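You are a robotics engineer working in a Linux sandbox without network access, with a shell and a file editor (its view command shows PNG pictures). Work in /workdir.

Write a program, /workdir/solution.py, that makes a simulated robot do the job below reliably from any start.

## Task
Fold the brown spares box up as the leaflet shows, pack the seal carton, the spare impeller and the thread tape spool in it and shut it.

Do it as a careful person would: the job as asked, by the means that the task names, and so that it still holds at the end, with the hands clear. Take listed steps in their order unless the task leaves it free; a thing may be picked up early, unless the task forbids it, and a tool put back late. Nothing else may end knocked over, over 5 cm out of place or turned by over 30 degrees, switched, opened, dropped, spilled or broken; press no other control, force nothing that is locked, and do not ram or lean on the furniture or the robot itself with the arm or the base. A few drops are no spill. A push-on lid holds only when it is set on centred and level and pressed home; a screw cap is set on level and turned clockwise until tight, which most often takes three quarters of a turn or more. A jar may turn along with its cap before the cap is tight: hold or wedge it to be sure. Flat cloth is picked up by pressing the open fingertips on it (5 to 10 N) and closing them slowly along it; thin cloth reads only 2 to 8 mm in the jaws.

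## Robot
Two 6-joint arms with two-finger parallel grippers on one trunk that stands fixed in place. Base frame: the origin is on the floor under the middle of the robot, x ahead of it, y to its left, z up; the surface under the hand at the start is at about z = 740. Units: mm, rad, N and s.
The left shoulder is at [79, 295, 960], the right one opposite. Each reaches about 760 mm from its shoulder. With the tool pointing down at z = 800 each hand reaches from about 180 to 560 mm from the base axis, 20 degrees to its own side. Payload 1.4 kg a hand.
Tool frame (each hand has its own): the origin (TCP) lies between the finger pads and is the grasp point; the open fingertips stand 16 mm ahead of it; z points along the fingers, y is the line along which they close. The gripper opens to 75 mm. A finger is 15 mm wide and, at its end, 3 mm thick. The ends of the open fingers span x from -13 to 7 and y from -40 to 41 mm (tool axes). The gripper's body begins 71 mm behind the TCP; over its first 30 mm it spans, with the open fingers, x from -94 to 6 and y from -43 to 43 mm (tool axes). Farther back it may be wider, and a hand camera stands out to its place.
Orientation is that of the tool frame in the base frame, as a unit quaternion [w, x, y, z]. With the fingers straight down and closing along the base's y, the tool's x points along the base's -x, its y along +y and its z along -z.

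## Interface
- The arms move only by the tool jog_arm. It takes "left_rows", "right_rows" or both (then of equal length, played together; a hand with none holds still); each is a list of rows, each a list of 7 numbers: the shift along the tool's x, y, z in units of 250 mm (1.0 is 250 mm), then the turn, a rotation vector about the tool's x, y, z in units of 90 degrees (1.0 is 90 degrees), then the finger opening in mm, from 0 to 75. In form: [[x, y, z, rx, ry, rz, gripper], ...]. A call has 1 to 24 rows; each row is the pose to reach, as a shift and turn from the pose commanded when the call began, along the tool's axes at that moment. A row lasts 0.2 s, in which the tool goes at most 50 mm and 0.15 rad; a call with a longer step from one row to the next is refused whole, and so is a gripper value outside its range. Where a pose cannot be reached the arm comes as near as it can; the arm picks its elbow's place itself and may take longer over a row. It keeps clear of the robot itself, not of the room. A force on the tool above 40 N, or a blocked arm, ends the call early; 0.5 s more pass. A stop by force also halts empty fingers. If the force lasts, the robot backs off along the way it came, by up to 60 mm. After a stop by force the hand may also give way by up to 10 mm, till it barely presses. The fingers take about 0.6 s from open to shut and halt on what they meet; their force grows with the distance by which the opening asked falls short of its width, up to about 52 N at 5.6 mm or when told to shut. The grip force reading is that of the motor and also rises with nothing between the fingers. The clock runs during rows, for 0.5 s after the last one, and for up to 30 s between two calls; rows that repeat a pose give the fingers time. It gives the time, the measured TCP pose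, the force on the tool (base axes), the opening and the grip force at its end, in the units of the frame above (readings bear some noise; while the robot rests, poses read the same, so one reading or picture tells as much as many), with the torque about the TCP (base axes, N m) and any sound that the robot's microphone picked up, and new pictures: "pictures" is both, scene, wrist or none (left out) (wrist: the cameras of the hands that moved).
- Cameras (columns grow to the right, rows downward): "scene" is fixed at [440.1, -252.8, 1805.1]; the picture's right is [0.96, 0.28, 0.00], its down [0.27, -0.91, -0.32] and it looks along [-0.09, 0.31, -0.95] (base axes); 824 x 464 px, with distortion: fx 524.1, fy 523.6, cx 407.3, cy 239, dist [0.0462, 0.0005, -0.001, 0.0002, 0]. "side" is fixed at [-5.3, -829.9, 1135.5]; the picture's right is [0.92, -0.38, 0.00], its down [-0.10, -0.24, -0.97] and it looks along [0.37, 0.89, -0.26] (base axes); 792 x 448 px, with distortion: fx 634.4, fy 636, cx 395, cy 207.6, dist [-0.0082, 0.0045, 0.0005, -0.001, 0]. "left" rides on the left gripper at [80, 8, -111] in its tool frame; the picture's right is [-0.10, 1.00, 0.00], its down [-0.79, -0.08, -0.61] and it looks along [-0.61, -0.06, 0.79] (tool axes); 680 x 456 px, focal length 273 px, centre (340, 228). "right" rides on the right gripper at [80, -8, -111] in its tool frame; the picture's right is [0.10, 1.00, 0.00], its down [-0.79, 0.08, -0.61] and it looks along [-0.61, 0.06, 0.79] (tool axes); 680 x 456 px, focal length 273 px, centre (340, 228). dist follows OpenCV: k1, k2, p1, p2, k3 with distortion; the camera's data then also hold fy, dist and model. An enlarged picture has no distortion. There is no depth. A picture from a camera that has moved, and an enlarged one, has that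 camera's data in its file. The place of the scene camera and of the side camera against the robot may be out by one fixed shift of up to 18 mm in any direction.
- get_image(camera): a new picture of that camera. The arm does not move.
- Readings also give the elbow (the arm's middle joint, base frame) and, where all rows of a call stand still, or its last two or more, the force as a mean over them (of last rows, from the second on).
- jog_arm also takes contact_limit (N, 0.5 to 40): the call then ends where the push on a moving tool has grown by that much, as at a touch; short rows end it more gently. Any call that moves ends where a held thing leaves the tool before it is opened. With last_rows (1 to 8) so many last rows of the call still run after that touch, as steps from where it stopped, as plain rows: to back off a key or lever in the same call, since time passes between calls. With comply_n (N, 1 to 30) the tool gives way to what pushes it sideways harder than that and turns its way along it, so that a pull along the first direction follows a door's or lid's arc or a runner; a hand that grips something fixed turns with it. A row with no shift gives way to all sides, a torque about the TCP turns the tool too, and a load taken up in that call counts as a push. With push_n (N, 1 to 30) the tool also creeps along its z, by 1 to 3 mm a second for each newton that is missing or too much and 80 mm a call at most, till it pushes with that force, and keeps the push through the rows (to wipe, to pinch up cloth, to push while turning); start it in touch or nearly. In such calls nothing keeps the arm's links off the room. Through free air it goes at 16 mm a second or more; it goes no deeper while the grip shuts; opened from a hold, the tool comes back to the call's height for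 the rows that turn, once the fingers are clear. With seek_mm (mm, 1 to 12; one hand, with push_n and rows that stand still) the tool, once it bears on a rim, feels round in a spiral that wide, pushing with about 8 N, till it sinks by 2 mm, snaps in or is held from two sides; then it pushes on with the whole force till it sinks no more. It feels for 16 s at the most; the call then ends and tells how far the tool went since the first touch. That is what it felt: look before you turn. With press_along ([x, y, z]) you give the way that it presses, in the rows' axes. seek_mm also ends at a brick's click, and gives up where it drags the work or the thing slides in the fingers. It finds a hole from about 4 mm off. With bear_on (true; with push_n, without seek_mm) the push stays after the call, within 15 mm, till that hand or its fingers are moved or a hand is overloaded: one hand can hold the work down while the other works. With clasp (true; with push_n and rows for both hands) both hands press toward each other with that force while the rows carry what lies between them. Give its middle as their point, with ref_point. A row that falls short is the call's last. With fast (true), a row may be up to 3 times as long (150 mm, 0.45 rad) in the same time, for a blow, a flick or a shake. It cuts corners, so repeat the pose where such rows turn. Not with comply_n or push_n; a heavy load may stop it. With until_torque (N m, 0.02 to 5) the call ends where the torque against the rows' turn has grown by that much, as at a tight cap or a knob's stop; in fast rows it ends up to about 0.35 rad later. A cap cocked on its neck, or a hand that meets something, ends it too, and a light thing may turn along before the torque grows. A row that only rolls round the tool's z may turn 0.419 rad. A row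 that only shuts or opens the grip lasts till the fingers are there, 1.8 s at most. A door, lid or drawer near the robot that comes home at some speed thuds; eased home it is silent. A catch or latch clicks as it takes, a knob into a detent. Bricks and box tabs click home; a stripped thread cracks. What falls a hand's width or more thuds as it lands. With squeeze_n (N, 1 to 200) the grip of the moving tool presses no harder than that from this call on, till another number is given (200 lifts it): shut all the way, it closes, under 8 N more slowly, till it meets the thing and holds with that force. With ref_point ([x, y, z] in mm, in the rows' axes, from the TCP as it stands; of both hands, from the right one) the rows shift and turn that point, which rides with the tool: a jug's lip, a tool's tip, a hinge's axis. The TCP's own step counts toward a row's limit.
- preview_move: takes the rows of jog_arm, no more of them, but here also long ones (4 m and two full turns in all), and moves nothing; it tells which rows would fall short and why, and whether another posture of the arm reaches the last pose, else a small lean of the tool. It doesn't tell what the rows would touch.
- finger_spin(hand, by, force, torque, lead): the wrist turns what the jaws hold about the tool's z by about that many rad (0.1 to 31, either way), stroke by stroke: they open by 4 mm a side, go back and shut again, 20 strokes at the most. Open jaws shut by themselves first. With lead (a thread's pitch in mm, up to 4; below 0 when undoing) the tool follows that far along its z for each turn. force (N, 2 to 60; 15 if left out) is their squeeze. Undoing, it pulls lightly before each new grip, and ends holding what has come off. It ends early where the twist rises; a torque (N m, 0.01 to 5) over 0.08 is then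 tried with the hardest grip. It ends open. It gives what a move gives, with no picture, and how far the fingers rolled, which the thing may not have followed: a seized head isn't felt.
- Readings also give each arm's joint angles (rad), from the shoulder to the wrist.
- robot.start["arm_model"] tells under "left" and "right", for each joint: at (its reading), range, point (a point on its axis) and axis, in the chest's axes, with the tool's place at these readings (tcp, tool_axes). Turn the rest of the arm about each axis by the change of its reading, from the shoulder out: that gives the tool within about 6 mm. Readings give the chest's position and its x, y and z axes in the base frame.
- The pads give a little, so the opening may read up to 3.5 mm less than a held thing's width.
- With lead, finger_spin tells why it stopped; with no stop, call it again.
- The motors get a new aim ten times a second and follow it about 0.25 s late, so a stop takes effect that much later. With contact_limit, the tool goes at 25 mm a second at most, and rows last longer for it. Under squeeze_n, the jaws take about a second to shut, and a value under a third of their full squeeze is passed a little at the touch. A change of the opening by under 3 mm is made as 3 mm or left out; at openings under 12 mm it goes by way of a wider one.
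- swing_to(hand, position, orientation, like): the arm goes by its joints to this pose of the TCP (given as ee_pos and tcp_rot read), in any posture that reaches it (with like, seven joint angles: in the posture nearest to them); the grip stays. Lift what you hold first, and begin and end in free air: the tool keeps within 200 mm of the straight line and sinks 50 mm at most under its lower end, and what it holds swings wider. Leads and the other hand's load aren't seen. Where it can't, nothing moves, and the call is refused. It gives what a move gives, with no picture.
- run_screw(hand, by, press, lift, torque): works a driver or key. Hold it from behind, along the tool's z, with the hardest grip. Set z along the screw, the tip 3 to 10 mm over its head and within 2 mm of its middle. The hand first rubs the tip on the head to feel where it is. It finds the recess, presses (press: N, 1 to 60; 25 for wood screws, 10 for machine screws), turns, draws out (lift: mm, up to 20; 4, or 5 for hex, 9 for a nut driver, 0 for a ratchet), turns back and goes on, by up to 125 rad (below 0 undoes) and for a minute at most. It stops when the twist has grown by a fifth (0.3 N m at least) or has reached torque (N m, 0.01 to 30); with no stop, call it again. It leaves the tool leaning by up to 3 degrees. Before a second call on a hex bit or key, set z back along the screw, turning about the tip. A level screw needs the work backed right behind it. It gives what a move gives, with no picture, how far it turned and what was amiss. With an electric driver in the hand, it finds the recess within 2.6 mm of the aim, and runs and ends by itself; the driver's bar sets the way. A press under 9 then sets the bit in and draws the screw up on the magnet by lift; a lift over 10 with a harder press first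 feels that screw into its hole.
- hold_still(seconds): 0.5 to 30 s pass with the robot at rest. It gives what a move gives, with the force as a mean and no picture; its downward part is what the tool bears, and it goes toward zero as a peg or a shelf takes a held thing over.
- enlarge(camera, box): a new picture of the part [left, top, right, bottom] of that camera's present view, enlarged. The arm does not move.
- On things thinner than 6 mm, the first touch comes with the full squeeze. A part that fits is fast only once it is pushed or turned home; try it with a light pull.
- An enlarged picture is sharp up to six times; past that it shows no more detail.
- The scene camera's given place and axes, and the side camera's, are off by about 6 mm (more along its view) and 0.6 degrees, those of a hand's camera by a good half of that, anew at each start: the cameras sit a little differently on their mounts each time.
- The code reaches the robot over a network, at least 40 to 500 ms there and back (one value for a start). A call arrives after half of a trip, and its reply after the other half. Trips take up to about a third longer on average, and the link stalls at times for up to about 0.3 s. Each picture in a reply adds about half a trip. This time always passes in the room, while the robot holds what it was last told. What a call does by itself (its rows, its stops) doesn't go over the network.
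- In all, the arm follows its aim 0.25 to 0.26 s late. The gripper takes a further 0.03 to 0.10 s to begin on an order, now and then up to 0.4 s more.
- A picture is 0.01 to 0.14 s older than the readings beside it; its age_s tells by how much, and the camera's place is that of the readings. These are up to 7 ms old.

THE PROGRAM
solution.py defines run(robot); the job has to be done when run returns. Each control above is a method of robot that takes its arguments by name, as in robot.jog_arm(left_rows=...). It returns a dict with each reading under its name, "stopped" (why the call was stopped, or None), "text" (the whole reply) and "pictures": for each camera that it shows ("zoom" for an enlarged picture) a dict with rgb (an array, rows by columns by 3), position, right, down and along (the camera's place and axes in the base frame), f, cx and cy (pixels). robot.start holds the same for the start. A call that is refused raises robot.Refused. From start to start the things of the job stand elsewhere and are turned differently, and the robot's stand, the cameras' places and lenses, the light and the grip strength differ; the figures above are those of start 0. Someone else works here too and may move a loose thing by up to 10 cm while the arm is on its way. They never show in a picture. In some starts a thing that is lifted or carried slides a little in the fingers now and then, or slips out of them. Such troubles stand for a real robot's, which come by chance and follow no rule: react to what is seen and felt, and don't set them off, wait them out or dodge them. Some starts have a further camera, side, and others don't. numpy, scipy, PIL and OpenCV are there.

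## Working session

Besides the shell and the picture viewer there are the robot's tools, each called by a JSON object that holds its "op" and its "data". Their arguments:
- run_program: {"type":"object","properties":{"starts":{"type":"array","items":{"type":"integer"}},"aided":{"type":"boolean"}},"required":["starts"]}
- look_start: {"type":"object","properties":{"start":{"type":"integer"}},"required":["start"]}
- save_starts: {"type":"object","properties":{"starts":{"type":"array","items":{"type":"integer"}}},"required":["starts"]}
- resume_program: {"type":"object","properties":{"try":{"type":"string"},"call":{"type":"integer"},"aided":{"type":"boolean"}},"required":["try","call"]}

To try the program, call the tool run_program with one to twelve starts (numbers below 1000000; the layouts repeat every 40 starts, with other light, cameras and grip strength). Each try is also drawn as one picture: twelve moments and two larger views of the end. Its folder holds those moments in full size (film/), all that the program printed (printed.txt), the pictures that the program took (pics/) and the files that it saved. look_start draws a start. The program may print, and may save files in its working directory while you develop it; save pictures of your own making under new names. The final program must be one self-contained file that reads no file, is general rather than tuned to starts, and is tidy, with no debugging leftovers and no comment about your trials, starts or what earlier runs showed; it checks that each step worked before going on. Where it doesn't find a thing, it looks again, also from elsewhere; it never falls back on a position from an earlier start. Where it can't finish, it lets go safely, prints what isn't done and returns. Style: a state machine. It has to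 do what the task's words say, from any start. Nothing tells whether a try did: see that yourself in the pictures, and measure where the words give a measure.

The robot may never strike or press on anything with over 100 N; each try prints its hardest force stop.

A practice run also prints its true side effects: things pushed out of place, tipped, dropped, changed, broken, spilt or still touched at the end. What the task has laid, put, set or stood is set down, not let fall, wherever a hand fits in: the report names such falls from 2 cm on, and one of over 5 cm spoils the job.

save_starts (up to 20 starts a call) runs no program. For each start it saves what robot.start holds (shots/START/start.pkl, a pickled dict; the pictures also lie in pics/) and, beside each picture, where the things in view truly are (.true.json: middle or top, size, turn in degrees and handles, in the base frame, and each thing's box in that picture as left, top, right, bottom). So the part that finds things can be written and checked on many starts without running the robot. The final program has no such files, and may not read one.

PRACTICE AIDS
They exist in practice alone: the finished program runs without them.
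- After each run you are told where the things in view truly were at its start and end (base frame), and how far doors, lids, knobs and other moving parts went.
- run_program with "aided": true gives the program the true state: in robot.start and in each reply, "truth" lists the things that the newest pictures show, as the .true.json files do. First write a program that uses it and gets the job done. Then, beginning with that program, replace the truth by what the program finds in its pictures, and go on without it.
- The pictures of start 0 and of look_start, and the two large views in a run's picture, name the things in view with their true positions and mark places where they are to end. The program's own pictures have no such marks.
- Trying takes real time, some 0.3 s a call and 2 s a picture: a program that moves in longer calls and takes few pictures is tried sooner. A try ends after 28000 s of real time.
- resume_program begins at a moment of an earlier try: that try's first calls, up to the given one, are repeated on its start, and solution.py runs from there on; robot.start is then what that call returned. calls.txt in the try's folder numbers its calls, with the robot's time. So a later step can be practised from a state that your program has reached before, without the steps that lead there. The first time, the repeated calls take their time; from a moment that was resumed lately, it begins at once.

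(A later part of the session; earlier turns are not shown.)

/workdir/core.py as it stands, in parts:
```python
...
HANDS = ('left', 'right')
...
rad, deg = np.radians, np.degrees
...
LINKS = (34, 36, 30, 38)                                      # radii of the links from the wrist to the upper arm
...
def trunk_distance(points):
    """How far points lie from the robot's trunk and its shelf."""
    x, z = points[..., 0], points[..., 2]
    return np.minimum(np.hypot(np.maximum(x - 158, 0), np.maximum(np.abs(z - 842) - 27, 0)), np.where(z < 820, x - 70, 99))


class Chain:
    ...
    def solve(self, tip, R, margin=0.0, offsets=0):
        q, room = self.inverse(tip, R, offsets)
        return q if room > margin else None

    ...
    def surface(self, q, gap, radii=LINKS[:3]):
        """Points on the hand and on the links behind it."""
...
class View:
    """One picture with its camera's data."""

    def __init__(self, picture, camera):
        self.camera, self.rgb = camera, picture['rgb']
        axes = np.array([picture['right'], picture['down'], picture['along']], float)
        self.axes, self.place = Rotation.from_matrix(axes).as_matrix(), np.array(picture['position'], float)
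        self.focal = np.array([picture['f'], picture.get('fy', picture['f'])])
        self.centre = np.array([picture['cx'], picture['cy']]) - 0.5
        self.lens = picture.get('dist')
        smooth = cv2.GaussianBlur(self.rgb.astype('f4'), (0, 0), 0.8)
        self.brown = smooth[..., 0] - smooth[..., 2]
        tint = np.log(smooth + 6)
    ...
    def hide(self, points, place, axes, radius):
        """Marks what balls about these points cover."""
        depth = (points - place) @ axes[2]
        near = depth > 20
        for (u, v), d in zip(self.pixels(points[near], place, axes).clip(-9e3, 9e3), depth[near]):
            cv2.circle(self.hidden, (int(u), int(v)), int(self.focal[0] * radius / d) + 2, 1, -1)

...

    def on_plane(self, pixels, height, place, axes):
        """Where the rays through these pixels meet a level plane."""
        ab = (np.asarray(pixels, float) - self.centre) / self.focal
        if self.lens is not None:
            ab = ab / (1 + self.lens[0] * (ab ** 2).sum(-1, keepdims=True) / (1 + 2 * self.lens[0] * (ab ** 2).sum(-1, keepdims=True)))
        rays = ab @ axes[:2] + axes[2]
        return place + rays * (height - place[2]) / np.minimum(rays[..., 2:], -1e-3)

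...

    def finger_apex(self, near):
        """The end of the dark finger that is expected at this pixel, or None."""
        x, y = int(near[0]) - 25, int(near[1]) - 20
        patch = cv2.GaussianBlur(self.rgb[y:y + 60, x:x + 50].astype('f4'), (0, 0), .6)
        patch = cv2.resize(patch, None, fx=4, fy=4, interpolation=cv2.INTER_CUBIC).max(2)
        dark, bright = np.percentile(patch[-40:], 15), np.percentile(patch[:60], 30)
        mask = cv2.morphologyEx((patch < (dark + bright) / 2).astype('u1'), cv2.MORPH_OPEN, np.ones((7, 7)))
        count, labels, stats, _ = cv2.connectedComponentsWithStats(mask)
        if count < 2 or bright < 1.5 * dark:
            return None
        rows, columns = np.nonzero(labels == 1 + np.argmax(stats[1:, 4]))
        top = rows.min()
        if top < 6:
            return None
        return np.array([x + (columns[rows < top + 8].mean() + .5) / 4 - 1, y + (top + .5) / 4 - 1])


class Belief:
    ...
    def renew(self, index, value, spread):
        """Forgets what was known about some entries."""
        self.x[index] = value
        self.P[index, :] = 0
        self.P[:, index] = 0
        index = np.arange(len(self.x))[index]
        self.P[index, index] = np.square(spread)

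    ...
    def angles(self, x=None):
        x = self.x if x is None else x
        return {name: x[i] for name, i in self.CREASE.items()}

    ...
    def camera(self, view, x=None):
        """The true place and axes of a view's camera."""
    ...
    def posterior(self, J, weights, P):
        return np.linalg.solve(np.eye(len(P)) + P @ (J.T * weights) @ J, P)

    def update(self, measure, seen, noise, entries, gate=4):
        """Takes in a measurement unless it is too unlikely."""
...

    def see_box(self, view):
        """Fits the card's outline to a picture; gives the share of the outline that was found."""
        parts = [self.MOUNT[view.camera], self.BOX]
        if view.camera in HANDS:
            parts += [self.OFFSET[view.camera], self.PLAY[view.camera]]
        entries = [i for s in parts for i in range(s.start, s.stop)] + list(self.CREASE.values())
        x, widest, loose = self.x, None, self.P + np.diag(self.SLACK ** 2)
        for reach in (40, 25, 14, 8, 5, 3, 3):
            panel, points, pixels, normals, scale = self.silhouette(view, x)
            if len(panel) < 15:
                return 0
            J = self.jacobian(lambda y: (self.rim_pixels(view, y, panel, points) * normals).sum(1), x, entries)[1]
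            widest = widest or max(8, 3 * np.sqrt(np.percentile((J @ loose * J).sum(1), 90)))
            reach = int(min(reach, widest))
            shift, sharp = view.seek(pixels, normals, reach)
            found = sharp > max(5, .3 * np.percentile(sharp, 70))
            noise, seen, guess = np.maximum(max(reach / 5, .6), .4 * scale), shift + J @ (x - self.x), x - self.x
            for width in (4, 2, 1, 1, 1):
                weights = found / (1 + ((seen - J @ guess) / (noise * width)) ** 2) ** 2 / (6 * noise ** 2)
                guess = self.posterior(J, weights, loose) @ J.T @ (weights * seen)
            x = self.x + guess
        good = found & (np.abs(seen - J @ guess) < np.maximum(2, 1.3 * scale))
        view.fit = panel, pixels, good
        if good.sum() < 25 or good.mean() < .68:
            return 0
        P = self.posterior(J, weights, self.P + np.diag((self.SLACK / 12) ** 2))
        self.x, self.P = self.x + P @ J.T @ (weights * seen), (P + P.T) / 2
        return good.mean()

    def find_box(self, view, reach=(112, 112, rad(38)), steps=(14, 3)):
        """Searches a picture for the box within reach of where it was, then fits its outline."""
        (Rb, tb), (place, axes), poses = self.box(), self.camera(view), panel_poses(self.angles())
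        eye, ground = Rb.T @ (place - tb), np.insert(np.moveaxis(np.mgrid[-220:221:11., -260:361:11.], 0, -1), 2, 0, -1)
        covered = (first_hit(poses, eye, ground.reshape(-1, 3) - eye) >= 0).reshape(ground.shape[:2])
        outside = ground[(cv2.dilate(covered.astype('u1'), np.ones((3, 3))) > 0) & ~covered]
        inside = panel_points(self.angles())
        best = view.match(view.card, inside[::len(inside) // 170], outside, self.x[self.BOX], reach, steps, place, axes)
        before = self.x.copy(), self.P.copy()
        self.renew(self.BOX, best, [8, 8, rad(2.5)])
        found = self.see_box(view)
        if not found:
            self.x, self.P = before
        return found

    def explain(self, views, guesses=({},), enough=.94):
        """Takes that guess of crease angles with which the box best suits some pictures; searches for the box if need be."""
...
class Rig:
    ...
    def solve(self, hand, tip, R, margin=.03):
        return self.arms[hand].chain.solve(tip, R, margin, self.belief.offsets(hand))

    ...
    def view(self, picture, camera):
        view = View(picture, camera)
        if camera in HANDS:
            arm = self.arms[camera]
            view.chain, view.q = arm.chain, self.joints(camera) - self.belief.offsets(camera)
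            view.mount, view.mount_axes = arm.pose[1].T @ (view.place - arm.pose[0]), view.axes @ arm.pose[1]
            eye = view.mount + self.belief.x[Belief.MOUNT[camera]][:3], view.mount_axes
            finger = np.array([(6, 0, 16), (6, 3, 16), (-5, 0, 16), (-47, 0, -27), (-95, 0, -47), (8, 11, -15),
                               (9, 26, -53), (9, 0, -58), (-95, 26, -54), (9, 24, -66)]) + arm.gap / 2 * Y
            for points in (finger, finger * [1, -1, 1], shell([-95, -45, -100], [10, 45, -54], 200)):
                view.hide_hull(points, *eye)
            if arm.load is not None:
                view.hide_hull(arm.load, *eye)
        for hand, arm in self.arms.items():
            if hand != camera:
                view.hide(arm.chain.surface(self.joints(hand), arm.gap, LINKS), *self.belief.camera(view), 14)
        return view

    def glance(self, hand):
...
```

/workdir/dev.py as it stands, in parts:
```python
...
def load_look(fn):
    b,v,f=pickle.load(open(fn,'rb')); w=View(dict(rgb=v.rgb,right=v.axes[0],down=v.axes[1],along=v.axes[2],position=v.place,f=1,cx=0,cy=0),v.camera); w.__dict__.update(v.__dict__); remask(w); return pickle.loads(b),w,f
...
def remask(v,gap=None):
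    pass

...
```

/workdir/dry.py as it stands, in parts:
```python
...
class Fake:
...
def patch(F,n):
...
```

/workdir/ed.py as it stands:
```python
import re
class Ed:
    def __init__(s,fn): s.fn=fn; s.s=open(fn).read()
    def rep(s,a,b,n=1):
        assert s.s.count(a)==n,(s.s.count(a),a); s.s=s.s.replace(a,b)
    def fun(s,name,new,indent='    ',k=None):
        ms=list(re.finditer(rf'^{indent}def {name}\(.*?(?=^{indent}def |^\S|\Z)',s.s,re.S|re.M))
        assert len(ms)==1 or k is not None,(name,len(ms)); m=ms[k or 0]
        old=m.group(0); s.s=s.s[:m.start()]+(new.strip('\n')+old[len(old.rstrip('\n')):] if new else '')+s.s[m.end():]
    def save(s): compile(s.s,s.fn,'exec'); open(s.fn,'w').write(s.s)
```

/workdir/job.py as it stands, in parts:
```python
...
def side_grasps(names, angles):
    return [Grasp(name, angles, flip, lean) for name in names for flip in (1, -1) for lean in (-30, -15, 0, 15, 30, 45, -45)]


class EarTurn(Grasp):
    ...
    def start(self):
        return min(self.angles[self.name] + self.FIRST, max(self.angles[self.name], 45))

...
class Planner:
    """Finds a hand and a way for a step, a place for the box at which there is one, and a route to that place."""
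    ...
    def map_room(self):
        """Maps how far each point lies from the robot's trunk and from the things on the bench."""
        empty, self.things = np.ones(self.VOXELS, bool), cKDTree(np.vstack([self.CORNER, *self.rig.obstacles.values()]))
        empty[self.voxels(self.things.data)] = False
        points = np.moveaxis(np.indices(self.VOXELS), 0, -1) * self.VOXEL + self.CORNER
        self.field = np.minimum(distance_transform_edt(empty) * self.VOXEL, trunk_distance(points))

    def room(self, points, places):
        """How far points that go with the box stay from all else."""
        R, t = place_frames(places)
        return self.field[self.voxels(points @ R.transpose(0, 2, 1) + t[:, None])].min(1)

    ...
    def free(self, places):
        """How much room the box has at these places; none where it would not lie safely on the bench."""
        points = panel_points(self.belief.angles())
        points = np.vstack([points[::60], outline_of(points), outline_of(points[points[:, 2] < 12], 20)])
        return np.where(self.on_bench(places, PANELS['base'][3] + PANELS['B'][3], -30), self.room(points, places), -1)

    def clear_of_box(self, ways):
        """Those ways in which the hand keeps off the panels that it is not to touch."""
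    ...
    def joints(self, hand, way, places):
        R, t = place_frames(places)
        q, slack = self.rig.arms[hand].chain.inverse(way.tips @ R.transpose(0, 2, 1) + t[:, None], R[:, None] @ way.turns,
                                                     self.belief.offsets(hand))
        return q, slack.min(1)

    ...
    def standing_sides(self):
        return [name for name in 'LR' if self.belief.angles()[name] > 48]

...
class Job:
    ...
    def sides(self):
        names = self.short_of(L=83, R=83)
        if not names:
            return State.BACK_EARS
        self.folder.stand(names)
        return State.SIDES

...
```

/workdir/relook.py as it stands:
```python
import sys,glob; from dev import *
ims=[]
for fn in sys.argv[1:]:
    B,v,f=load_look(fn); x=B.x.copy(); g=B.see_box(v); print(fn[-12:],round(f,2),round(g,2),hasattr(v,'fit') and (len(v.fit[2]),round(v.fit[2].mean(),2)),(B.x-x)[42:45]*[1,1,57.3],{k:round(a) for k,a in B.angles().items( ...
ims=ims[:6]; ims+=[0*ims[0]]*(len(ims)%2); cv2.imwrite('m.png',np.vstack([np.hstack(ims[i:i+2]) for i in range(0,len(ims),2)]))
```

```bash
cd /workdir && cat > t14.py <<'EOF'
from dry import *
F=Fake(11); patch(F,11); J,d=start(F,'088_11_81',aided=False)
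p=J.folder.planner; p.map_room(); a=J.belief.angles(); print({k:round(v) for k,v in a.items()}, J.scout.bench)
oc=Planner.carrier
def car(s,route):
    print('route',[(int(r[0]),int(r[1]),int(deg(r[2]))) for r in route])
    al=side_grasps(s.standing_sides(), s.belief.angles()); holding=s.clear_of_box(al); print(len(al),len(holding))
    for goal in route[:2]:
        path=s.path(goal); print('room',s.free(path))
        for hand in HANDS:
            for way in holding: print(hand,way.label,round(s.joints(hand,way,path)[1].min(),2),round(s.room(way.outline,path).min()))
    return oc(s,route)
Planner.carrier=car
try: J.sides()
except Trouble as e: print(e)
EOF
python t14.py 2>&1 | cut -c1-250 | head -70; sed -n '/^class Way/,/^class Planner/p' job.py | sed -n '1,135p'
```

```text
{'R': 56, 'L': 0, 'RB': -1, 'RF': 0, 'LB': 0, 'LF': 0, 'F': 0, 'T': 0, 'I': 0, 'B': 0, 'lid': 0, 'flap': 0, 'RW': 0, 'LW': 0} [[ 196. -412.]
 [ 816.  780.]]
== SIDES call 81 t=171 box (295,236,-0)
route [(300, 220, 9), (320, 220, 19), (340, 220, 29)]
14 12
room [75. 75. 75. 70.]
left ('R', 1, -30) -0.8 80
left ('R', 1, -15) -0.72 88
left ('R', 1, 0) -0.33 98
left ('R', 1, 15) -0.22 98
left ('R', 1, 30) -0.17 99
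left ('R', 1, 45) -0.17 99
left ('R', -1, -30) -0.87 97
left ('R', -1, -15) -0.4 99
left ('R', -1, 0) -0.21 99
left ('R', -1, 15) -0.1 99
left ('R', -1, 30) -0.03 99
left ('R', -1, -45) -0.99 85
right ('R', 1, -30) -1.63 80
right ('R', 1, -15) -2.67 88
right ('R', 1, 0) -3.73 98
right ('R', 1, 15) -4.78 98
right ('R', 1, 30) -5.77 99
right ('R', 1, 45) -6.65 99
right ('R', -1, -30) -2.78 97
right ('R', -1, -15) -3.9 99
right ('R', -1, 0) -4.96 99
right ('R', -1, 15) -5.91 99
right ('R', -1, 30) -6.72 99
right ('R', -1, -45) -1.63 85
room [75. 75. 75. 70. 62. 54.]
left ('R', 1, -30) -0.81 58
left ('R', 1, -15) -0.72 64
left ('R', 1, 0) -0.52 74
left ('R', 1, 15) -0.22 79
left ('R', 1, 30) -0.17 88
left ('R', 1, 45) -0.17 98
left ('R', -1, -30) -0.89 63
left ('R', -1, -15) -0.55 80
left ('R', -1, 0) -0.22 93
left ('R', -1, 15) -0.1 99
left ('R', -1, 30) -0.03 99
left ('R', -1, -45) -1.02 54
right ('R', 1, -30) -2.86 58
right ('R', 1, -15) -3.78 64
right ('R', 1, 0) -4.71 74
right ('R', 1, 15) -5.61 79
right ('R', 1, 30) -6.43 88
right ('R', 1, 45) -7.14 98
right ('R', -1, -30) -3.94 63
right ('R', -1, -15) -4.89 80
right ('R', -1, 0) -5.76 93
right ('R', -1, 15) -6.52 99
right ('R', -1, 30) -7.15 99
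right ('R', -1, -45) -2.94 54
neither hand can slide the box
class Way:
    """One way to do a step: its cost, its telling poses with their finger openings, and the panels it touches."""

    cost, hands, touches = 0, HANDS, ()
    rests = both_halves([(62, -50), (62, 50)])      # points that need the bench under them
    held = None     # how many of the poses are taken while the other hand holds the box
    outcomes = ()   # crease angles that it may leave behind when it goes wrong

    def keys(self):
        raise NotImplementedError


class Across(Way):
    """The jaws across the crease of a panel that lies flat: x runs outward from the crease, w up."""

    SCOOP = -25     # the tilt with which the outer finger gets under a lifted edge

    def __init__(self, name, side, lean, along=0):
        _, point, out, _ = PANELS[name]
        self.name, self.width, self.out = name, FLAT_WIDTH[name], np.array([*out, 0.])
        self.axis = np.cross(self.out, Z)
        self.origin = np.array([*point, 6 * abs(sin(lean))]) + along * self.axis
        self.R = upright(side * self.axis, lean)
        self.outer = np.sign(self.R[:, 1] @ self.out)
        self.cost, self.touches = 0.3 * abs(lean), (name,)
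        self.rests = Way.rests + [(self.origin + x * self.out + s * self.axis)[:2] for x in (0, self.width + 8) for s in (-40, 40)]
        self.outcomes = [{name: angle} for angle in (0, 20, 42, 65, 88)]
        self.label = (name, side, lean, along)

    def pose(self, x, w, tilt, y=0):
        """The point that lies y outward of the middle between the tips is at (x, w); the hand tilts inward."""
        R = turn(self.axis, rad(tilt)) @ self.R
        return self.origin + x * self.out + w * Z - y * self.outer * R[:, 1], R

    def polar(self, radius, angle):
        """The shut fingers lie along the panel."""
        return self.pose(radius * cos(angle), CARD / 2 + radius * sin(angle), angle - 90)

    def scoop_keys(self):
        return [(self.pose(self.width + 14, 40, self.SCOOP, 16), 32), (self.pose(self.width - 8, 6, self.SCOOP, 16), 32)]


class Pinch(Across):
    """The inner finger holds the crease down while the outer one takes the edge up."""

    TILT = 44

    def keys(self):
        return [(self.pose(20, 30, -4), 75), (self.pose(20, 0, -4), 75), (self.pose(0, 3, Pinch.TILT, -26), 52),
                (self.pose(5, 45, 5, -37), 75)]


class Swing(Across):
    """The fingers take the lifted edge by its faces and turn it past upright."""

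    FULL, FLAP, PART = 149, 124, 104

    def __init__(self, name, side, lean, top):
        super().__init__(name, side, lean)
        self.top, self.cost = top, self.cost + 22 * (top == self.PART)
        self.label += (top,)

    def viewing(self):
        return self.pose(-25, 85, 15)

    def keys(self):
        return [*self.scoop_keys(), *[(self.polar(self.width - 14, angle), 3) for angle in between(90, self.top, 35)],
                (self.polar(self.width + 15, 80), 40), (self.viewing(), 75)]


class Stand(Swing):
    """A pinch and then a swing."""

    def keys(self):
        return Pinch.keys(self) + super().keys()


class Grasp(Way):
    """The fingers take a standing side, ear or wing by its faces from above."""

    GAP = 36

    def __init__(self, name, angles, flip, lean):
        self.name, self.angles, self.touches, self.cost = name, angles, (name, name[0]), 0.3 * abs(lean)
        up = np.array([1. if name[0] == 'R' else -1., 0, 0])
        self.point = np.array({'': (123, 0), 'B': (123, 103), 'F': (123, -103), 'W': (108, 196)}[name[1:]] + (CARD / 2,)) * [up[0], 1, 1]
        self.R = turn(Z, rad(lean)) @ np.array([flip * Y, np.cross(-up, flip * Y), -up]).T
        self.outcomes = [{name: angle} for angle in (-10, 20, 55, 87)]
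        self.label = (name, flip, lean)

    def pose(self, back=0, **angles):
        R, t = panel_poses({**self.angles, **angles})[self.name]
        return R @ (self.point - back * self.R[:, 2]) + t, R @ self.R

    def keys(self):
        return [(self.pose(40), self.GAP), (self.pose(), self.GAP)]


def side_grasps(names, angles):
    return [Grasp(name, angles, flip, lean) for name in names for flip in (1, -1) for lean in (-30, -15, 0, 15, 30, 45, -45)]


class EarTurn(Grasp):
    """The jaws come down already turned a little; shutting them brings the ear there."""

    SIDE, FIRST, TOP = 87, 22, 148

    def __init__(self, name, angles, flip, lean):
        super().__init__(name, angles, flip, lean)
        outward = np.sign(self.point[1]) * Y
        if self.R[:, 0] @ outward > 0:      # the fingers' slanted edges face the side and may not come down on it
            self.point, self.hands = self.point + 6 * outward, HANDS * bool(self.R[:, 2] @ outward < .01)

    def at(self, angle, back=0):
        return self.pose(back, **{self.name[0]: self.SIDE, self.name: angle})

    def start(self):
        return min(self.angles[self.name] + self.FIRST, max(self.angles[self.name], 45))

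    def first(self, back=0):
        return self.pose(back, **{self.name: self.start()})

    def keys(self):
        return [(self.first(40), 62), (self.first(), 62), (self.at(60), 3), (self.at(90), 3), (self.at(120), 3), (self.at(self.TOP), 3), (self.at(80, 40), 24)]


class Lift(Grasp):
    """A wing serves as the handle by which the lid and the back wall come off the bench."""

    TOP = 60

    def __init__(self, name, angles, flip, lean):
        super().__init__(name, angles, flip, lean)
        self.touches, self.outcomes = (name,), [{'B': angle} for angle in (0, 22, 45)]
```

```bash
cd /workdir && cat > p3.py <<'EOF'
from ed import Ed
e=Ed('core.py')
e.rep("""        view.fit = panel, pixels, good
        if good.sum() < 25 or good.mean() < .68:
            return 0
""","""        view.fit = panel, pixels, good
        view.far = guess @ np.linalg.solve(loose, guess)  # dev
        if good.sum() < 25 or good.mean() < .68 or guess @ np.linalg.solve(loose, guess) > 1e9:
            return 0
""")
e.save()
EOF
python p3.py; cat > t15.py <<'EOF'
import sys,glob; from dev import *
from multiprocessing import Pool
def f(fn):
    B,v,f=load_look(fn); x=B.x.copy(); g=B.see_box(v); return fn,v.camera,f,g,getattr(v,'far',-1),np.abs(B.x-x)[42:44].max()
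if __name__=='__main__':
    fs=sorted(x for a in sys.argv[1:] for x in glob.glob(f'runs/{a}/look???.pkl'))
    R=Pool(2).map(f,fs); far=np.array([r[4] for r in R]); print(len(R),np.percentile(far,[10,50,75,90,95,99]))
    for r in R:
        if r[4]>22: print(r[0][5:],r[1],*[round(k,2) for k in r[2:]])
EOF
python t15.py '088_*' '087_*'; grep -n "look" dev.py | head
```

```text
74 [ 0.4  0.9  1.6  6.7 11.3 17.9]
087_start6/look042.pkl scene 0.74 0.74 22.49 30.11
59:        if f<.9: pickle.dump((before,v,f),open(f'look{_n[0]:03d}{"" if f else "X"}.pkl','wb')); print(f'  (look{_n[0]:03d} {view.camera} {f:.2f})')
63:def load_look(fn):
```

```bash
cd /workdir && python relook.py runs/088_start8/look{002,005,006,013,017,018}.pkl; python - <<'EOF'
from dev import *
B,v,f=load_look('runs/088_start8/look002.pkl'); x=B.x.copy(); B.see_box(v); print(v.far,B.x[42:45],x[42:45])
EOF
sed -n 50,70p dev.py; head -16 runs/088_start8/calls.txt | cut -c1-150
```

```text
/look002.pkl 0.74 0.74 (123, np.float64(0.74)) [ 0.6 -3.4 -0.4] {}
/look005.pkl 0.79 0.79 (187, np.float64(0.79)) [ 1.8 17.1 -0.2] {}
/look006.pkl 0.69 0.69 (118, np.float64(0.69)) [-1.2 -2.4 -0.1] {}
/look013.pkl 0.74 0.74 (118, np.float64(0.74)) [ 0.7  1.5 -0.1] {'R': 11}
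/look017.pkl 0.75 0.75 (117, np.float64(0.75)) [ 0.   0.9 -0. ] {'R': 22, 'RB': -2, 'LW': 1}
/look018.pkl 0.89 0.89 (93, np.float64(0.89)) [-21.2  -0.9  -0.3] {'R': 21, 'RB': -1, 'lid': -1}
4.870050409863152 [286.9 143.8  -0. ] [286.3 147.3  -0. ]
            odd=[l for l in r.get('text','').split('\n') if l and not l.startswith(('left_','right_','chest','time','left joints','right joints','stops so far'))] if k not in('get_image','enlarge') and type(s.robot).__name__!='Fake' else []
            if odd: print('  #',s.n,' | '.join(odd)[:260])
            return r
        return g
_see=Belief.see_box; _n=[0]
def see_box(self,view,*a,**k):
    before=pickle.dumps(self); f=_see(self,view,*a,**k)
    if DUMP[0] and getattr(view,'dumped',0)==0:
        view.dumped=1; v=object.__new__(View); v.__dict__={k:x for k,x in view.__dict__.items() if k not in('brown','red','light','blue','card','fit')}
        if f<.9: pickle.dump((before,v,f),open(f'look{_n[0]:03d}{"" if f else "X"}.pkl','wb')); print(f'  (look{_n[0]:03d} {view.camera} {f:.2f})')
        _n[0]+=1
    return f
DUMP=[False]; Belief.see_box=see_box
def load_look(fn):
    b,v,f=pickle.load(open(fn,'rb')); w=View(dict(rgb=v.rgb,right=v.axes[0],down=v.axes[1],along=v.axes[2],position=v.place,f=1,cx=0,cy=0),v.camera); w.__dict__.update(v.__dict__); remask(w); return pickle.loads(b),w,f
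def draw(v):
    im=np.clip(v.rgb[...,::-1]*(110/v.rgb.mean())**.7,0,255).astype('u1'); im[v.hidden>0]//=2
    if hasattr(v,'fit'):
        for u,g in zip(*v.fit[1:]): cv2.circle(im,tuple(u.round().astype(int).tolist()),1,(0,255,255) if g else (0,0,255),-1)
    return im

1 0.9 s swing_to
2 5.5 s jog_arm
3 6.5 s swing_to
4 12.1 s jog_arm
5 12.3 s get_image
6 19.3 s jog_arm
7 19.5 s get_image
8 25.3 s jog_arm
9 31.0 s jog_arm
10 33.7 s jog_arm
11 34.0 s get_image
12 40.2 s jog_arm
13 43.0 s jog_arm
14 43.8 s get_image
15 48.8 s jog_arm
16 49.1 s get_image
```

View /workdir/m.png

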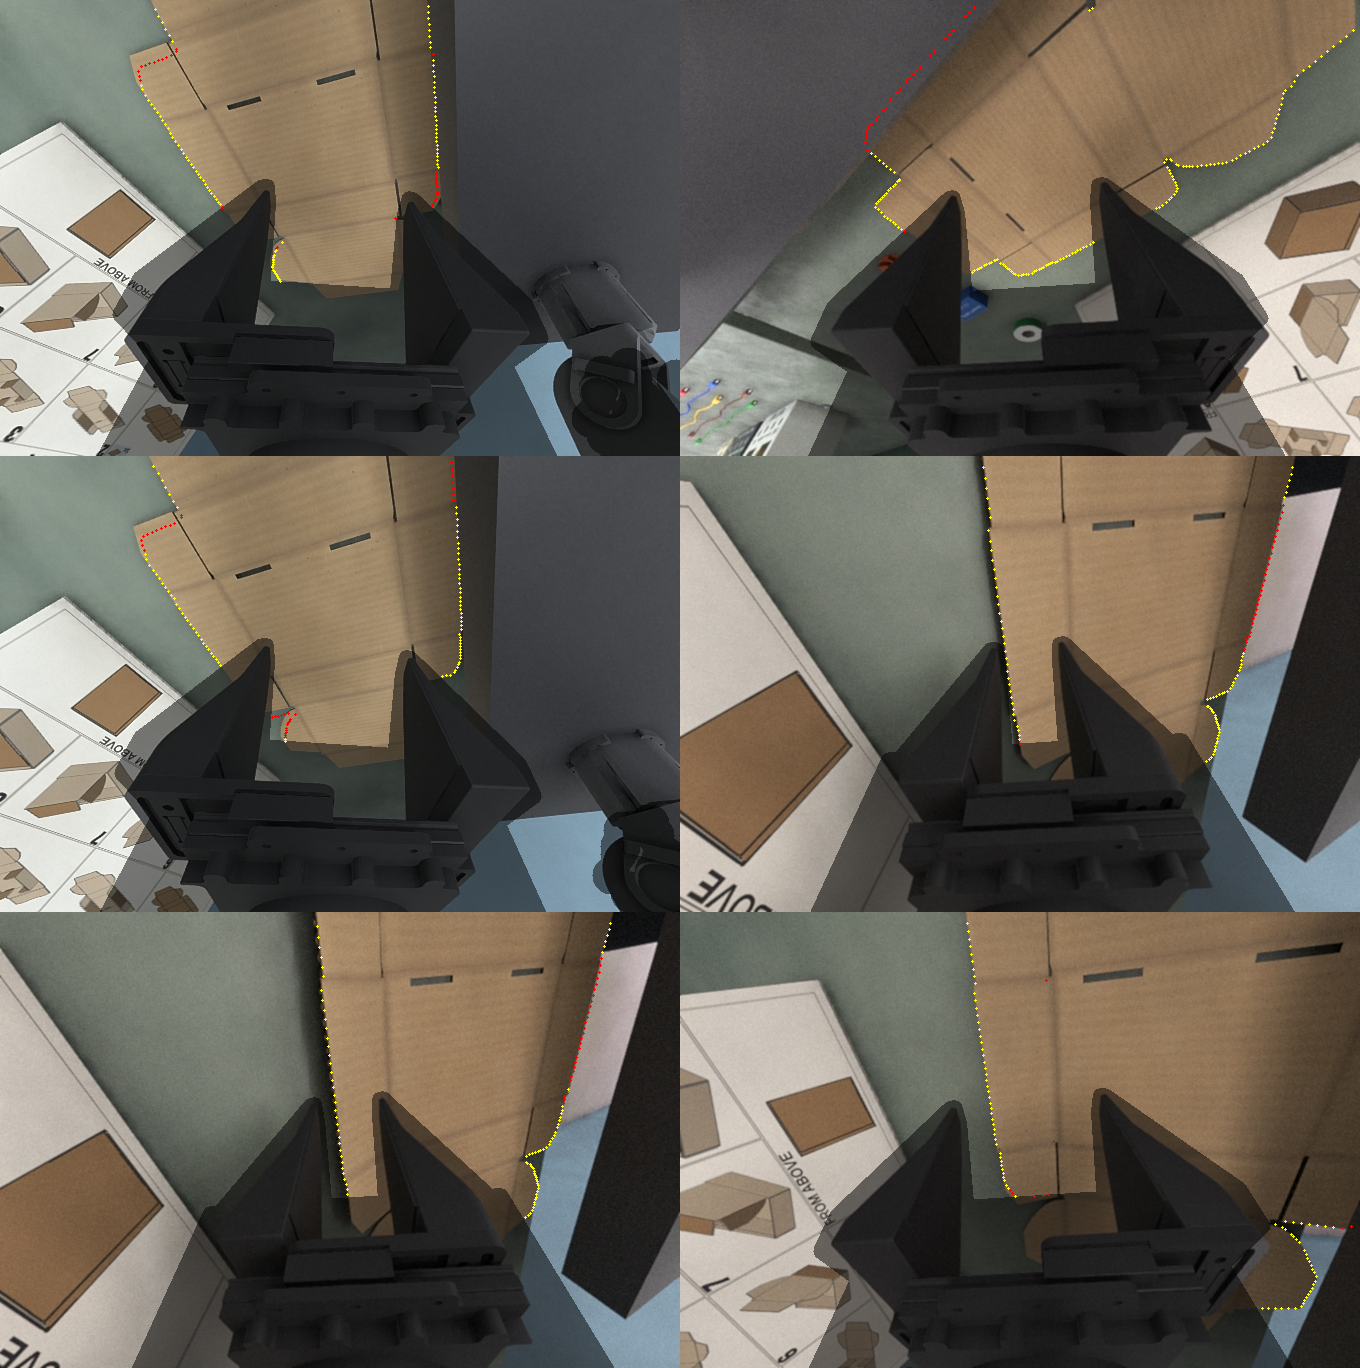

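```bash
cd /workdir && cp core.py core_14.py && cp job.py job_14.py && grep -n "def remask" -A10 dev.py; cat > t16.py <<'EOF'
from dev import *
B,v,f=load_look('runs/088_start8/look002.pkl')
for x in range(420,466,3): print(x,v.rgb[118:123,x].mean(0).round(),(v.red-v.blue)[118:123,x].mean().round(2),v.brown[118:123,x].mean().round())
B,v,f=load_look('runs/088_start8/look017.pkl')
for x in range(575,610,3): print(x,v.rgb[98:103,x].mean(0).round(),(v.red-v.blue)[98:103,x].mean().round(2),v.brown[98:103,x].mean().round())
import glob
for n in range(0,40,3):
    s=pickle.load(open(f'shots/{n}/start.pkl','rb')); o=[]
    for c in('scene','left','right'):
        v=View(s['pictures'][c],c); t=(v.red-v.blue); m=(v.card>.9)&(v.light>3.5); o.append((round(float(np.median(t[m])),2) if m.sum()>500 else None,round(float(np.median(t[~m])),2)))
    print(n,o)
EOF
python t16.py
```

```text
71:def remask(v,gap=None):
72-    pass
73-
74-_settle=Rig.settle
75-def settle(self,hand,*a,**k):
76-    arm=self.arms[hand]; n=self.robot.n; e=lambda: self.tip(hand)[0]-arm.chain.tip(self.aim(hand))[0]
77-    e0=e(); _settle(self,hand,*a,**k)
78-    if DUMP[0] and np.linalg.norm(e())>1.6: print('  settle',e0,'->',e(),self.robot.n-n,'calls; trim',arm.trim*1e3)
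79-Rig.settle=settle
420 [94. 81. 62.] 0.4 33.0
423 [89. 76. 58.] 0.4 31.0
426 [89. 76. 57.] 0.41 32.0
429 [86. 73. 56.] 0.4 31.0
432 [84. 72. 55.] 0.4 30.0
435 [79. 70. 57.] 0.3 21.0
438 [61. 57. 52.] 0.15 9.0
441 [61. 58. 53.] 0.13 8.0
444 [58. 55. 51.] 0.13 8.0
447 [57. 53. 49.] 0.13 8.0
450 [55. 52. 48.] 0.12 7.0
453 [56. 54. 49.] 0.13 7.0
456 [55. 54. 53.] 0.03 2.0
459 [60. 62. 65.] -0.07 -5.0
462 [60. 61. 65.] -0.08 -5.0
465 [62. 63. 67.] -0.07 -5.0
575 [68. 55. 41.] 0.45 27.0
578 [67. 52. 39.] 0.47 27.0
581 [64. 52. 38.] 0.46 26.0
584 [62. 51. 37.] 0.45 25.0
587 [72. 61. 51.] 0.3 22.0
590 [139. 128. 119.] 0.15 19.0
593 [139. 126. 120.] 0.14 19.0
596 [140. 128. 121.] 0.14 19.0
599 [138. 128. 122.] 0.13 17.0
602 [138. 128. 122.] 0.12 16.0
605 [142. 132. 127.] 0.11 15.0
608 [142. 132. 128.] 0.1 14.0
0 [(0.42, -0.01), (0.45, 0.01), (0.5, -0.02)]
3 [(0.38, -0.05), (0.34, -0.09), (0.36, -0.07)]
6 [(0.35, -0.09), (0.38, -0.06), (0.38, -0.04)]
9 [(0.43, -0.01), (0.43, 0.01), (0.43, 0.01)]
12 [(0.47, 0.03), (0.42, -0.01), (0.43, 0.0)]
15 [(0.45, 0.01), (0.4, -0.03), (0.5, 0.07)]
18 [(0.47, 0.04), (0.52, 0.08), (0.6, 0.09)]
21 [(0.39, -0.04), (0.34, -0.1), (0.44, 0.02)]
24 [(0.43, 0.01), (0.38, -0.05), (0.37, -0.05)]
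27 [(0.48, 0.06), (0.5, 0.07), (0.57, 0.06)]
30 [(0.46, 0.04), (0.44, 0.02), (0.54, 0.12)]
33 [(0.44, 0.02), (0.4, -0.03), (0.43, 0.01)]
36 [(0.47, 0.05), (0.45, 0.02), (0.45, 0.05)]
39 [(0.41, -0.02), (0.44, 0.02), (0.46, 0.04)]
```

```bash
cd /workdir && cat > p4.py <<'EOF'
from ed import Ed
e=Ed('core.py')
e.rep("""    def see_box(self, view):
        \"\"\"Fits the card's outline to a picture; gives the share of the outline that was found.\"\"\"
""","""    def see_box(self, view, start=None):
        \"\"\"Fits the card's outline to a picture, from another place if one is given; gives the share of the outline that was found.\"\"\"
""")
e.rep("""        x, widest, loose = self.x, None, self.P + np.diag(self.SLACK ** 2)
""","""        x, widest, loose = self.x.copy(), None, self.P + np.diag(self.SLACK ** 2)
        x[self.BOX] = x[self.BOX] if start is None else start
""")
e.rep("""        good = found & (np.abs(seen - J @ guess) < np.maximum(2, 1.3 * scale))
        view.fit = panel, pixels, good
        view.far = guess @ np.linalg.solve(loose, guess)  # dev
        if good.sum() < 25 or good.mean() < .68 or guess @ np.linalg.solve(loose, guess) > 1e9:
            return 0
        P = self.posterior(J, weights, self.P + np.diag((self.SLACK / 12) ** 2))
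        self.x, self.P = self.x + P @ J.T @ (weights * seen), (P + P.T) / 2
        return good.mean()
""","""        left, leeway = seen - J @ guess, np.maximum(2, 1.3 * scale)
        good = found & (np.abs(left) < leeway) | view.card_ends(pixels, normals * (leeway[:, None] + .5))
        view.fit = panel, pixels, good
        P = self.posterior(J, weights, self.P + np.diag((self.SLACK / 12) ** 2))
        change = P @ J.T @ (weights * seen)
        surprise = weights @ (seen * (seen - J @ change) - left ** 2)
        view.far = surprise  # dev
        if good.sum() < 25 or good.mean() < .7 or start is not None and surprise > 30:
            return 0
        self.x, self.P = self.x + change, (P + P.T) / 2
        return good.mean()
""")
e.rep("""        before = self.x.copy(), self.P.copy()
        self.renew(self.BOX, best, [8, 8, rad(2.5)])
        found = self.see_box(view)
        if not found:
            self.x, self.P = before
        return found
""","""        before, found = (self.x.copy(), self.P.copy()), self.see_box(view, best)
        if not found:       # it is not the camera that is off: the box has been moved
            self.renew(self.BOX, best, [8, 8, rad(2.5)])
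            found = self.see_box(view)
        if not found:
            self.x, self.P = before
        return found
""")
e.rep("""    def finger_apex(self, near):""","""    def card_ends(self, pixels, steps):
        \"\"\"Whether the tint is that of card one step before each pixel and is not one step beyond.\"\"\"
        before, beyond = (map_coordinates(self.card, (pixels + k * steps).T[::-1], order=1, mode='nearest') for k in (-1, 1))
        return (before > .3) & (beyond < -.3)

    def finger_apex(self, near):""")
e.rep("""    def on_plane(self, pixels, height, place, axes):""","""    def hide_shelf(self, place, axes):
        \"\"\"Marks what the shelf of the robot's trunk covers.\"\"\"
        pixels = np.moveaxis(np.indices(self.hidden.shape)[::-1], 0, -1)
        for height in (SHELF_BOTTOM, SHELF_TOP):
            if place[2] > height:
                self.hidden[self.on_plane(pixels, height, place, axes)[..., 0] < SHELF_FRONT] = 1

    def on_plane(self, pixels, height, place, axes):""")
e.rep("""    return np.minimum(np.hypot(np.maximum(x - 158, 0), np.maximum(np.abs(z - 842) - 27, 0)), np.where(z < 820, x - 70, 99))""",
"""    shelf = np.hypot(np.maximum(x - SHELF_FRONT, 0), z - np.clip(z, SHELF_BOTTOM, SHELF_TOP))
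    return np.minimum(shelf, np.where(z < SHELF_BOTTOM + 5, x - 70, 99))""")
e.rep("""                view.hide(arm.chain.surface(self.joints(hand), arm.gap, LINKS), *self.belief.camera(view), 14)
""","""                view.hide(arm.chain.surface(self.joints(hand), arm.gap, LINKS), *self.belief.camera(view), 14)
        view.hide_shelf(*self.belief.camera(view))
""")
e.save()
EOF
python p4.py; sed -n 1,30p core.py; grep -n "^KEPT_CLEAR\|^LINKS\|^FRICTION" core.py; sed -n '/^def bench_colour/,/^def find_leaflet/p' sv.py
```

```text
import re
from contextlib import suppress
from itertools import product

import cv2
import numpy as np
from scipy.ndimage import map_coordinates
from scipy.spatial import cKDTree
from scipy.spatial.transform import Rotation

HANDS = ('left', 'right')
BENCH = 740.0
X, Y, Z = np.eye(3)
rad, deg = np.radians, np.degrees


class Trouble(Exception):
    """A step did not go as planned."""


# ---------------------------------------------------------------- geometry

def unit(v):
    return np.asarray(v, float) / np.linalg.norm(v)


def turn(axis, angle):
    """Rotation about a unit axis by an angle in radians."""
    x, y, z = axis
    c, s = np.cos(angle), np.sin(angle)
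179:FRICTION = np.array([4.3, 10.4, 7.9, 7.4, 7, 6.7]) * 1e-3     # rad that a moving joint trails
183:LINKS = (34, 36, 30, 38)                                      # radii of the links from the wrist to the upper arm
184:KEPT_CLEAR = (44, 64, 60, 60)                                 # and what the robot keeps clear round them
def bench_colour(view, belief):
    """Redness, blueness and brightness of the bench round the box."""
    ring = np.array([(r * np.cos(a), r * np.sin(a), 0) for r in (190, 240, 290) for a in np.arange(0, 6.28, .05)]) + belief.box()[1]
    u, v = np.clip(view.pixels(ring, *belief.camera(view)), 0, np.array(view.red.shape[::-1]) - 1).astype(int).T
    colours = np.c_[view.red[v, u], view.blue[v, u], view.light[v, u]][(view.hidden[v, u] == 0) & (view.card[v, u] < 0)]
    greenest = np.argsort(colours[:, 0] + colours[:, 1])
    return np.median(colours[greenest[:len(greenest) // 2]], 0)


def find_bench(view, belief, colour):
    """The least and the greatest x and y of the bench's free top."""
    xs, ys = np.arange(40, 800, 4.), np.arange(-800, 960, 4.)
    ground = np.stack(np.meshgrid(xs, ys, BENCH, indexing='ij'), -1)[:, :, 0]
    alike = (np.hypot(view.red - colour[0], view.blue - colour[1]) < .065) & (abs(view.light - colour[2]) < .6)
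    evidence = np.where((view.card > 0) | (view.hidden > 0), 0, 2. * alike - 1)
    evidence = map_coordinates(evidence, view.pixels(ground, *belief.camera(view)).transpose(2, 0, 1)[::-1], order=0)
    front = np.argmax(np.cumsum(evidence[xs < 450][::-1, abs(ys - 50) < 400].mean(1))[::-1])
    length, rim = BENCH_SIZE[1] // 4, -np.ones(10)
    fit = np.convolve(np.minimum(evidence[front + 8:front + 110].mean(0), .1), np.r_[2 * rim, np.ones(length), 2 * rim], 'valid')
    corner = np.array([xs[front], ys[np.argmax(fit) + len(rim)]])
    return np.array([corner, corner + BENCH_SIZE])


def find_leaflet(view, belief, colour):
```

```bash
cd /workdir && cat > p5.py <<'EOF'
from ed import Ed
e=Ed('core.py')
e.rep("BENCH = 740.0\n","BENCH = 740.0\nSHELF_FRONT, SHELF_BOTTOM, SHELF_TOP = 158, 815, 869        # of the robot's trunk\n")
e.rep("""[..., 0] < SHELF_FRONT] = 1""","""[..., 0] < SHELF_FRONT] = self.BY_SHELF""")
e.rep("""    \"\"\"One picture with its camera's data.\"\"\"
""","""    \"\"\"One picture with its camera's data.\"\"\"

    BY_SHELF = 2    # in the map of what is hidden; all else that hides is 1
""")
e.save()
e=Ed('sv.py')
e.rep("""    evidence = np.where((view.card > 0) | (view.hidden > 0), 0, 2. * alike - 1)
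    evidence = map""","""    evidence = np.where((view.card > 0) | (view.hidden > 0) & (view.hidden != view.BY_SHELF), 0, 2. * alike - 1)
    evidence = map""")
e.save()
e=Ed('dev.py')
e.rep("""def remask(v,gap=None):
    pass""","""def remask(v,gap=None):
    pass""")
e.rep("w.__dict__.update(v.__dict__); remask(w); return pickle.loads(b),w,f","w.__dict__.update(v.__dict__); b=pickle.loads(b); w.hide_shelf(*b.camera(w)); return b,w,f")
e.save()
EOF
python p5.py; grep -n "hidden" sv.py | cut -c1-170; cat > t15.py <<'EOF'
import sys,glob; from dev import *
from multiprocessing import Pool
def f(fn):
    B,v,f=load_look(fn); x=B.x.copy(); B2=pickle.loads(pickle.dumps(B)); g=B.see_box(v); far=getattr(v,'far',-1); h=B2.explain([v]); return fn,v.camera,f,g,far,np.abs(B.x-x)[42:44].max(),h,np.abs(B2.x-x)[42:44].max(),getattr(v,'far',-1)
if __name__=='__main__':
    fs=sorted(x for a in sys.argv[1:] for x in glob.glob(f'runs/{a}.pkl'))
    R=Pool(2).map(f,fs); far=np.array([r[4] for r in R]); print(len(R),np.percentile(far,[10,50,75,90,95,99]),np.mean([r[2:4] for r in R],0))
    for r in R:
        if r[3]<.86 or r[4]>30: print(r[0][5:],r[1],*[round(k,2) for k in r[2:]])
EOF
python t15.py '088_start8/look0[01]*' '088_start8/look02[0-4]*' '088_start9/look*' '088_start1?/look*' '087_*/look*'
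```

```text
14:    colours = np.c_[view.red[v, u], view.blue[v, u], view.light[v, u]][(view.hidden[v, u] == 0) & (view.card[v, u] < 0)]
24:    evidence = np.where((view.card > 0) | (view.hidden > 0) & (view.hidden != view.BY_SHELF), 0, 2. * alike - 1)
70:        inside = cv2.fillConvexPoly(np.zeros_like(view.hidden), self.outline(view, camera, self.place).round().astype('i4'), 1) > 0
135:        white = (view.light > np.maximum(around + .33, np.median(view.light[view.hidden == 0]) + .27)) & (abs(view.red - view.blue) < .27)
174:        (R, t), walls = self.belief.box(), np.zeros_like(view.hidden)
185:        masks = [part.coloured(view) & (view.hidden == 0) for part in self.parts]
186:        screened = np.any([*masks, view.hidden > 0, self.walls_in_front(view, camera)], 0)
92 [ 0.6  2.9  5.2 13.  22.  28.6] [0.7 0.8]
087_start2/look030.pkl right 0.79 0.8 1.9 5.9 0.8 5.88 1.87
087_start2/look051.pkl right 0.7 0.7 3.16 8.06 0.7 8.02 3.09
087_start2/look054X.pkl right 0 0 0.24 0.0 0 0.0 1.4
087_start2/look057X.pkl right 0 0 0.37 0.0 0.75 0.85 3.8
087_start2/look060X.pkl right 0 0 0.2 0.0 0 0.0 5.34
087_start2/look063X.pkl right 0 0 0.14 0.0 0 0.0 2.37
087_start2/look066X.pkl right 0 0 0.26 0.0 0 0.0 2.27
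087_start2/look069X.pkl right 0 0 0.22 0.0 0 0.0 5.6
087_start3/look060.pkl left 0.79 0.79 1.65 1.45 0.79 1.56 1.67
087_start4/look073.pkl left 0.81 0.86 3.36 4.21 0.86 4.36 3.26
087_start6/look042.pkl scene 0.74 0.97 46.31 30.11 0.97 30.09 46.28
087_start6/look047.pkl right 0.75 0.83 22.45 2.79 0.83 2.85 18.16
087_start6/look053.pkl right 0.79 0.86 4.14 0.35 0.86 0.29 3.37
087_start6/look057.pkl right 0.77 0.84 1.78 0.21 0.84 0.18 1.43
087_start6/look064.pkl left 0.77 0.77 1.66 2.14 0.77 2.15 1.61
087_start6/look105X.pkl scene 0 0 11.25 0.0 0.86 59.77 0.31
087_start6/look107.pkl right 0.7 0.71 2.37 0.79 0.71 0.8 2.25
088_start10/look069X.pkl left 0 0.84 1.73 2.32 0.84 2.35 1.52
088_start10/look074X.pkl left 0 0.84 1.94 2.9 0.84 2.92 1.89
088_start8/look002.pkl right 0.74 0.72 6.76 3.34 0.84 7.42 12.01
088_start8/look003X.pkl left 0 0 1.96 0.0 0 0.0 21.25
088_start8/look006.pkl right 0.69 0 2.98 0.0 0 0.0 5.2
088_start8/look020.pkl left 0.76 0.81 1.7 1.6 0.81 1.54 11.75
```

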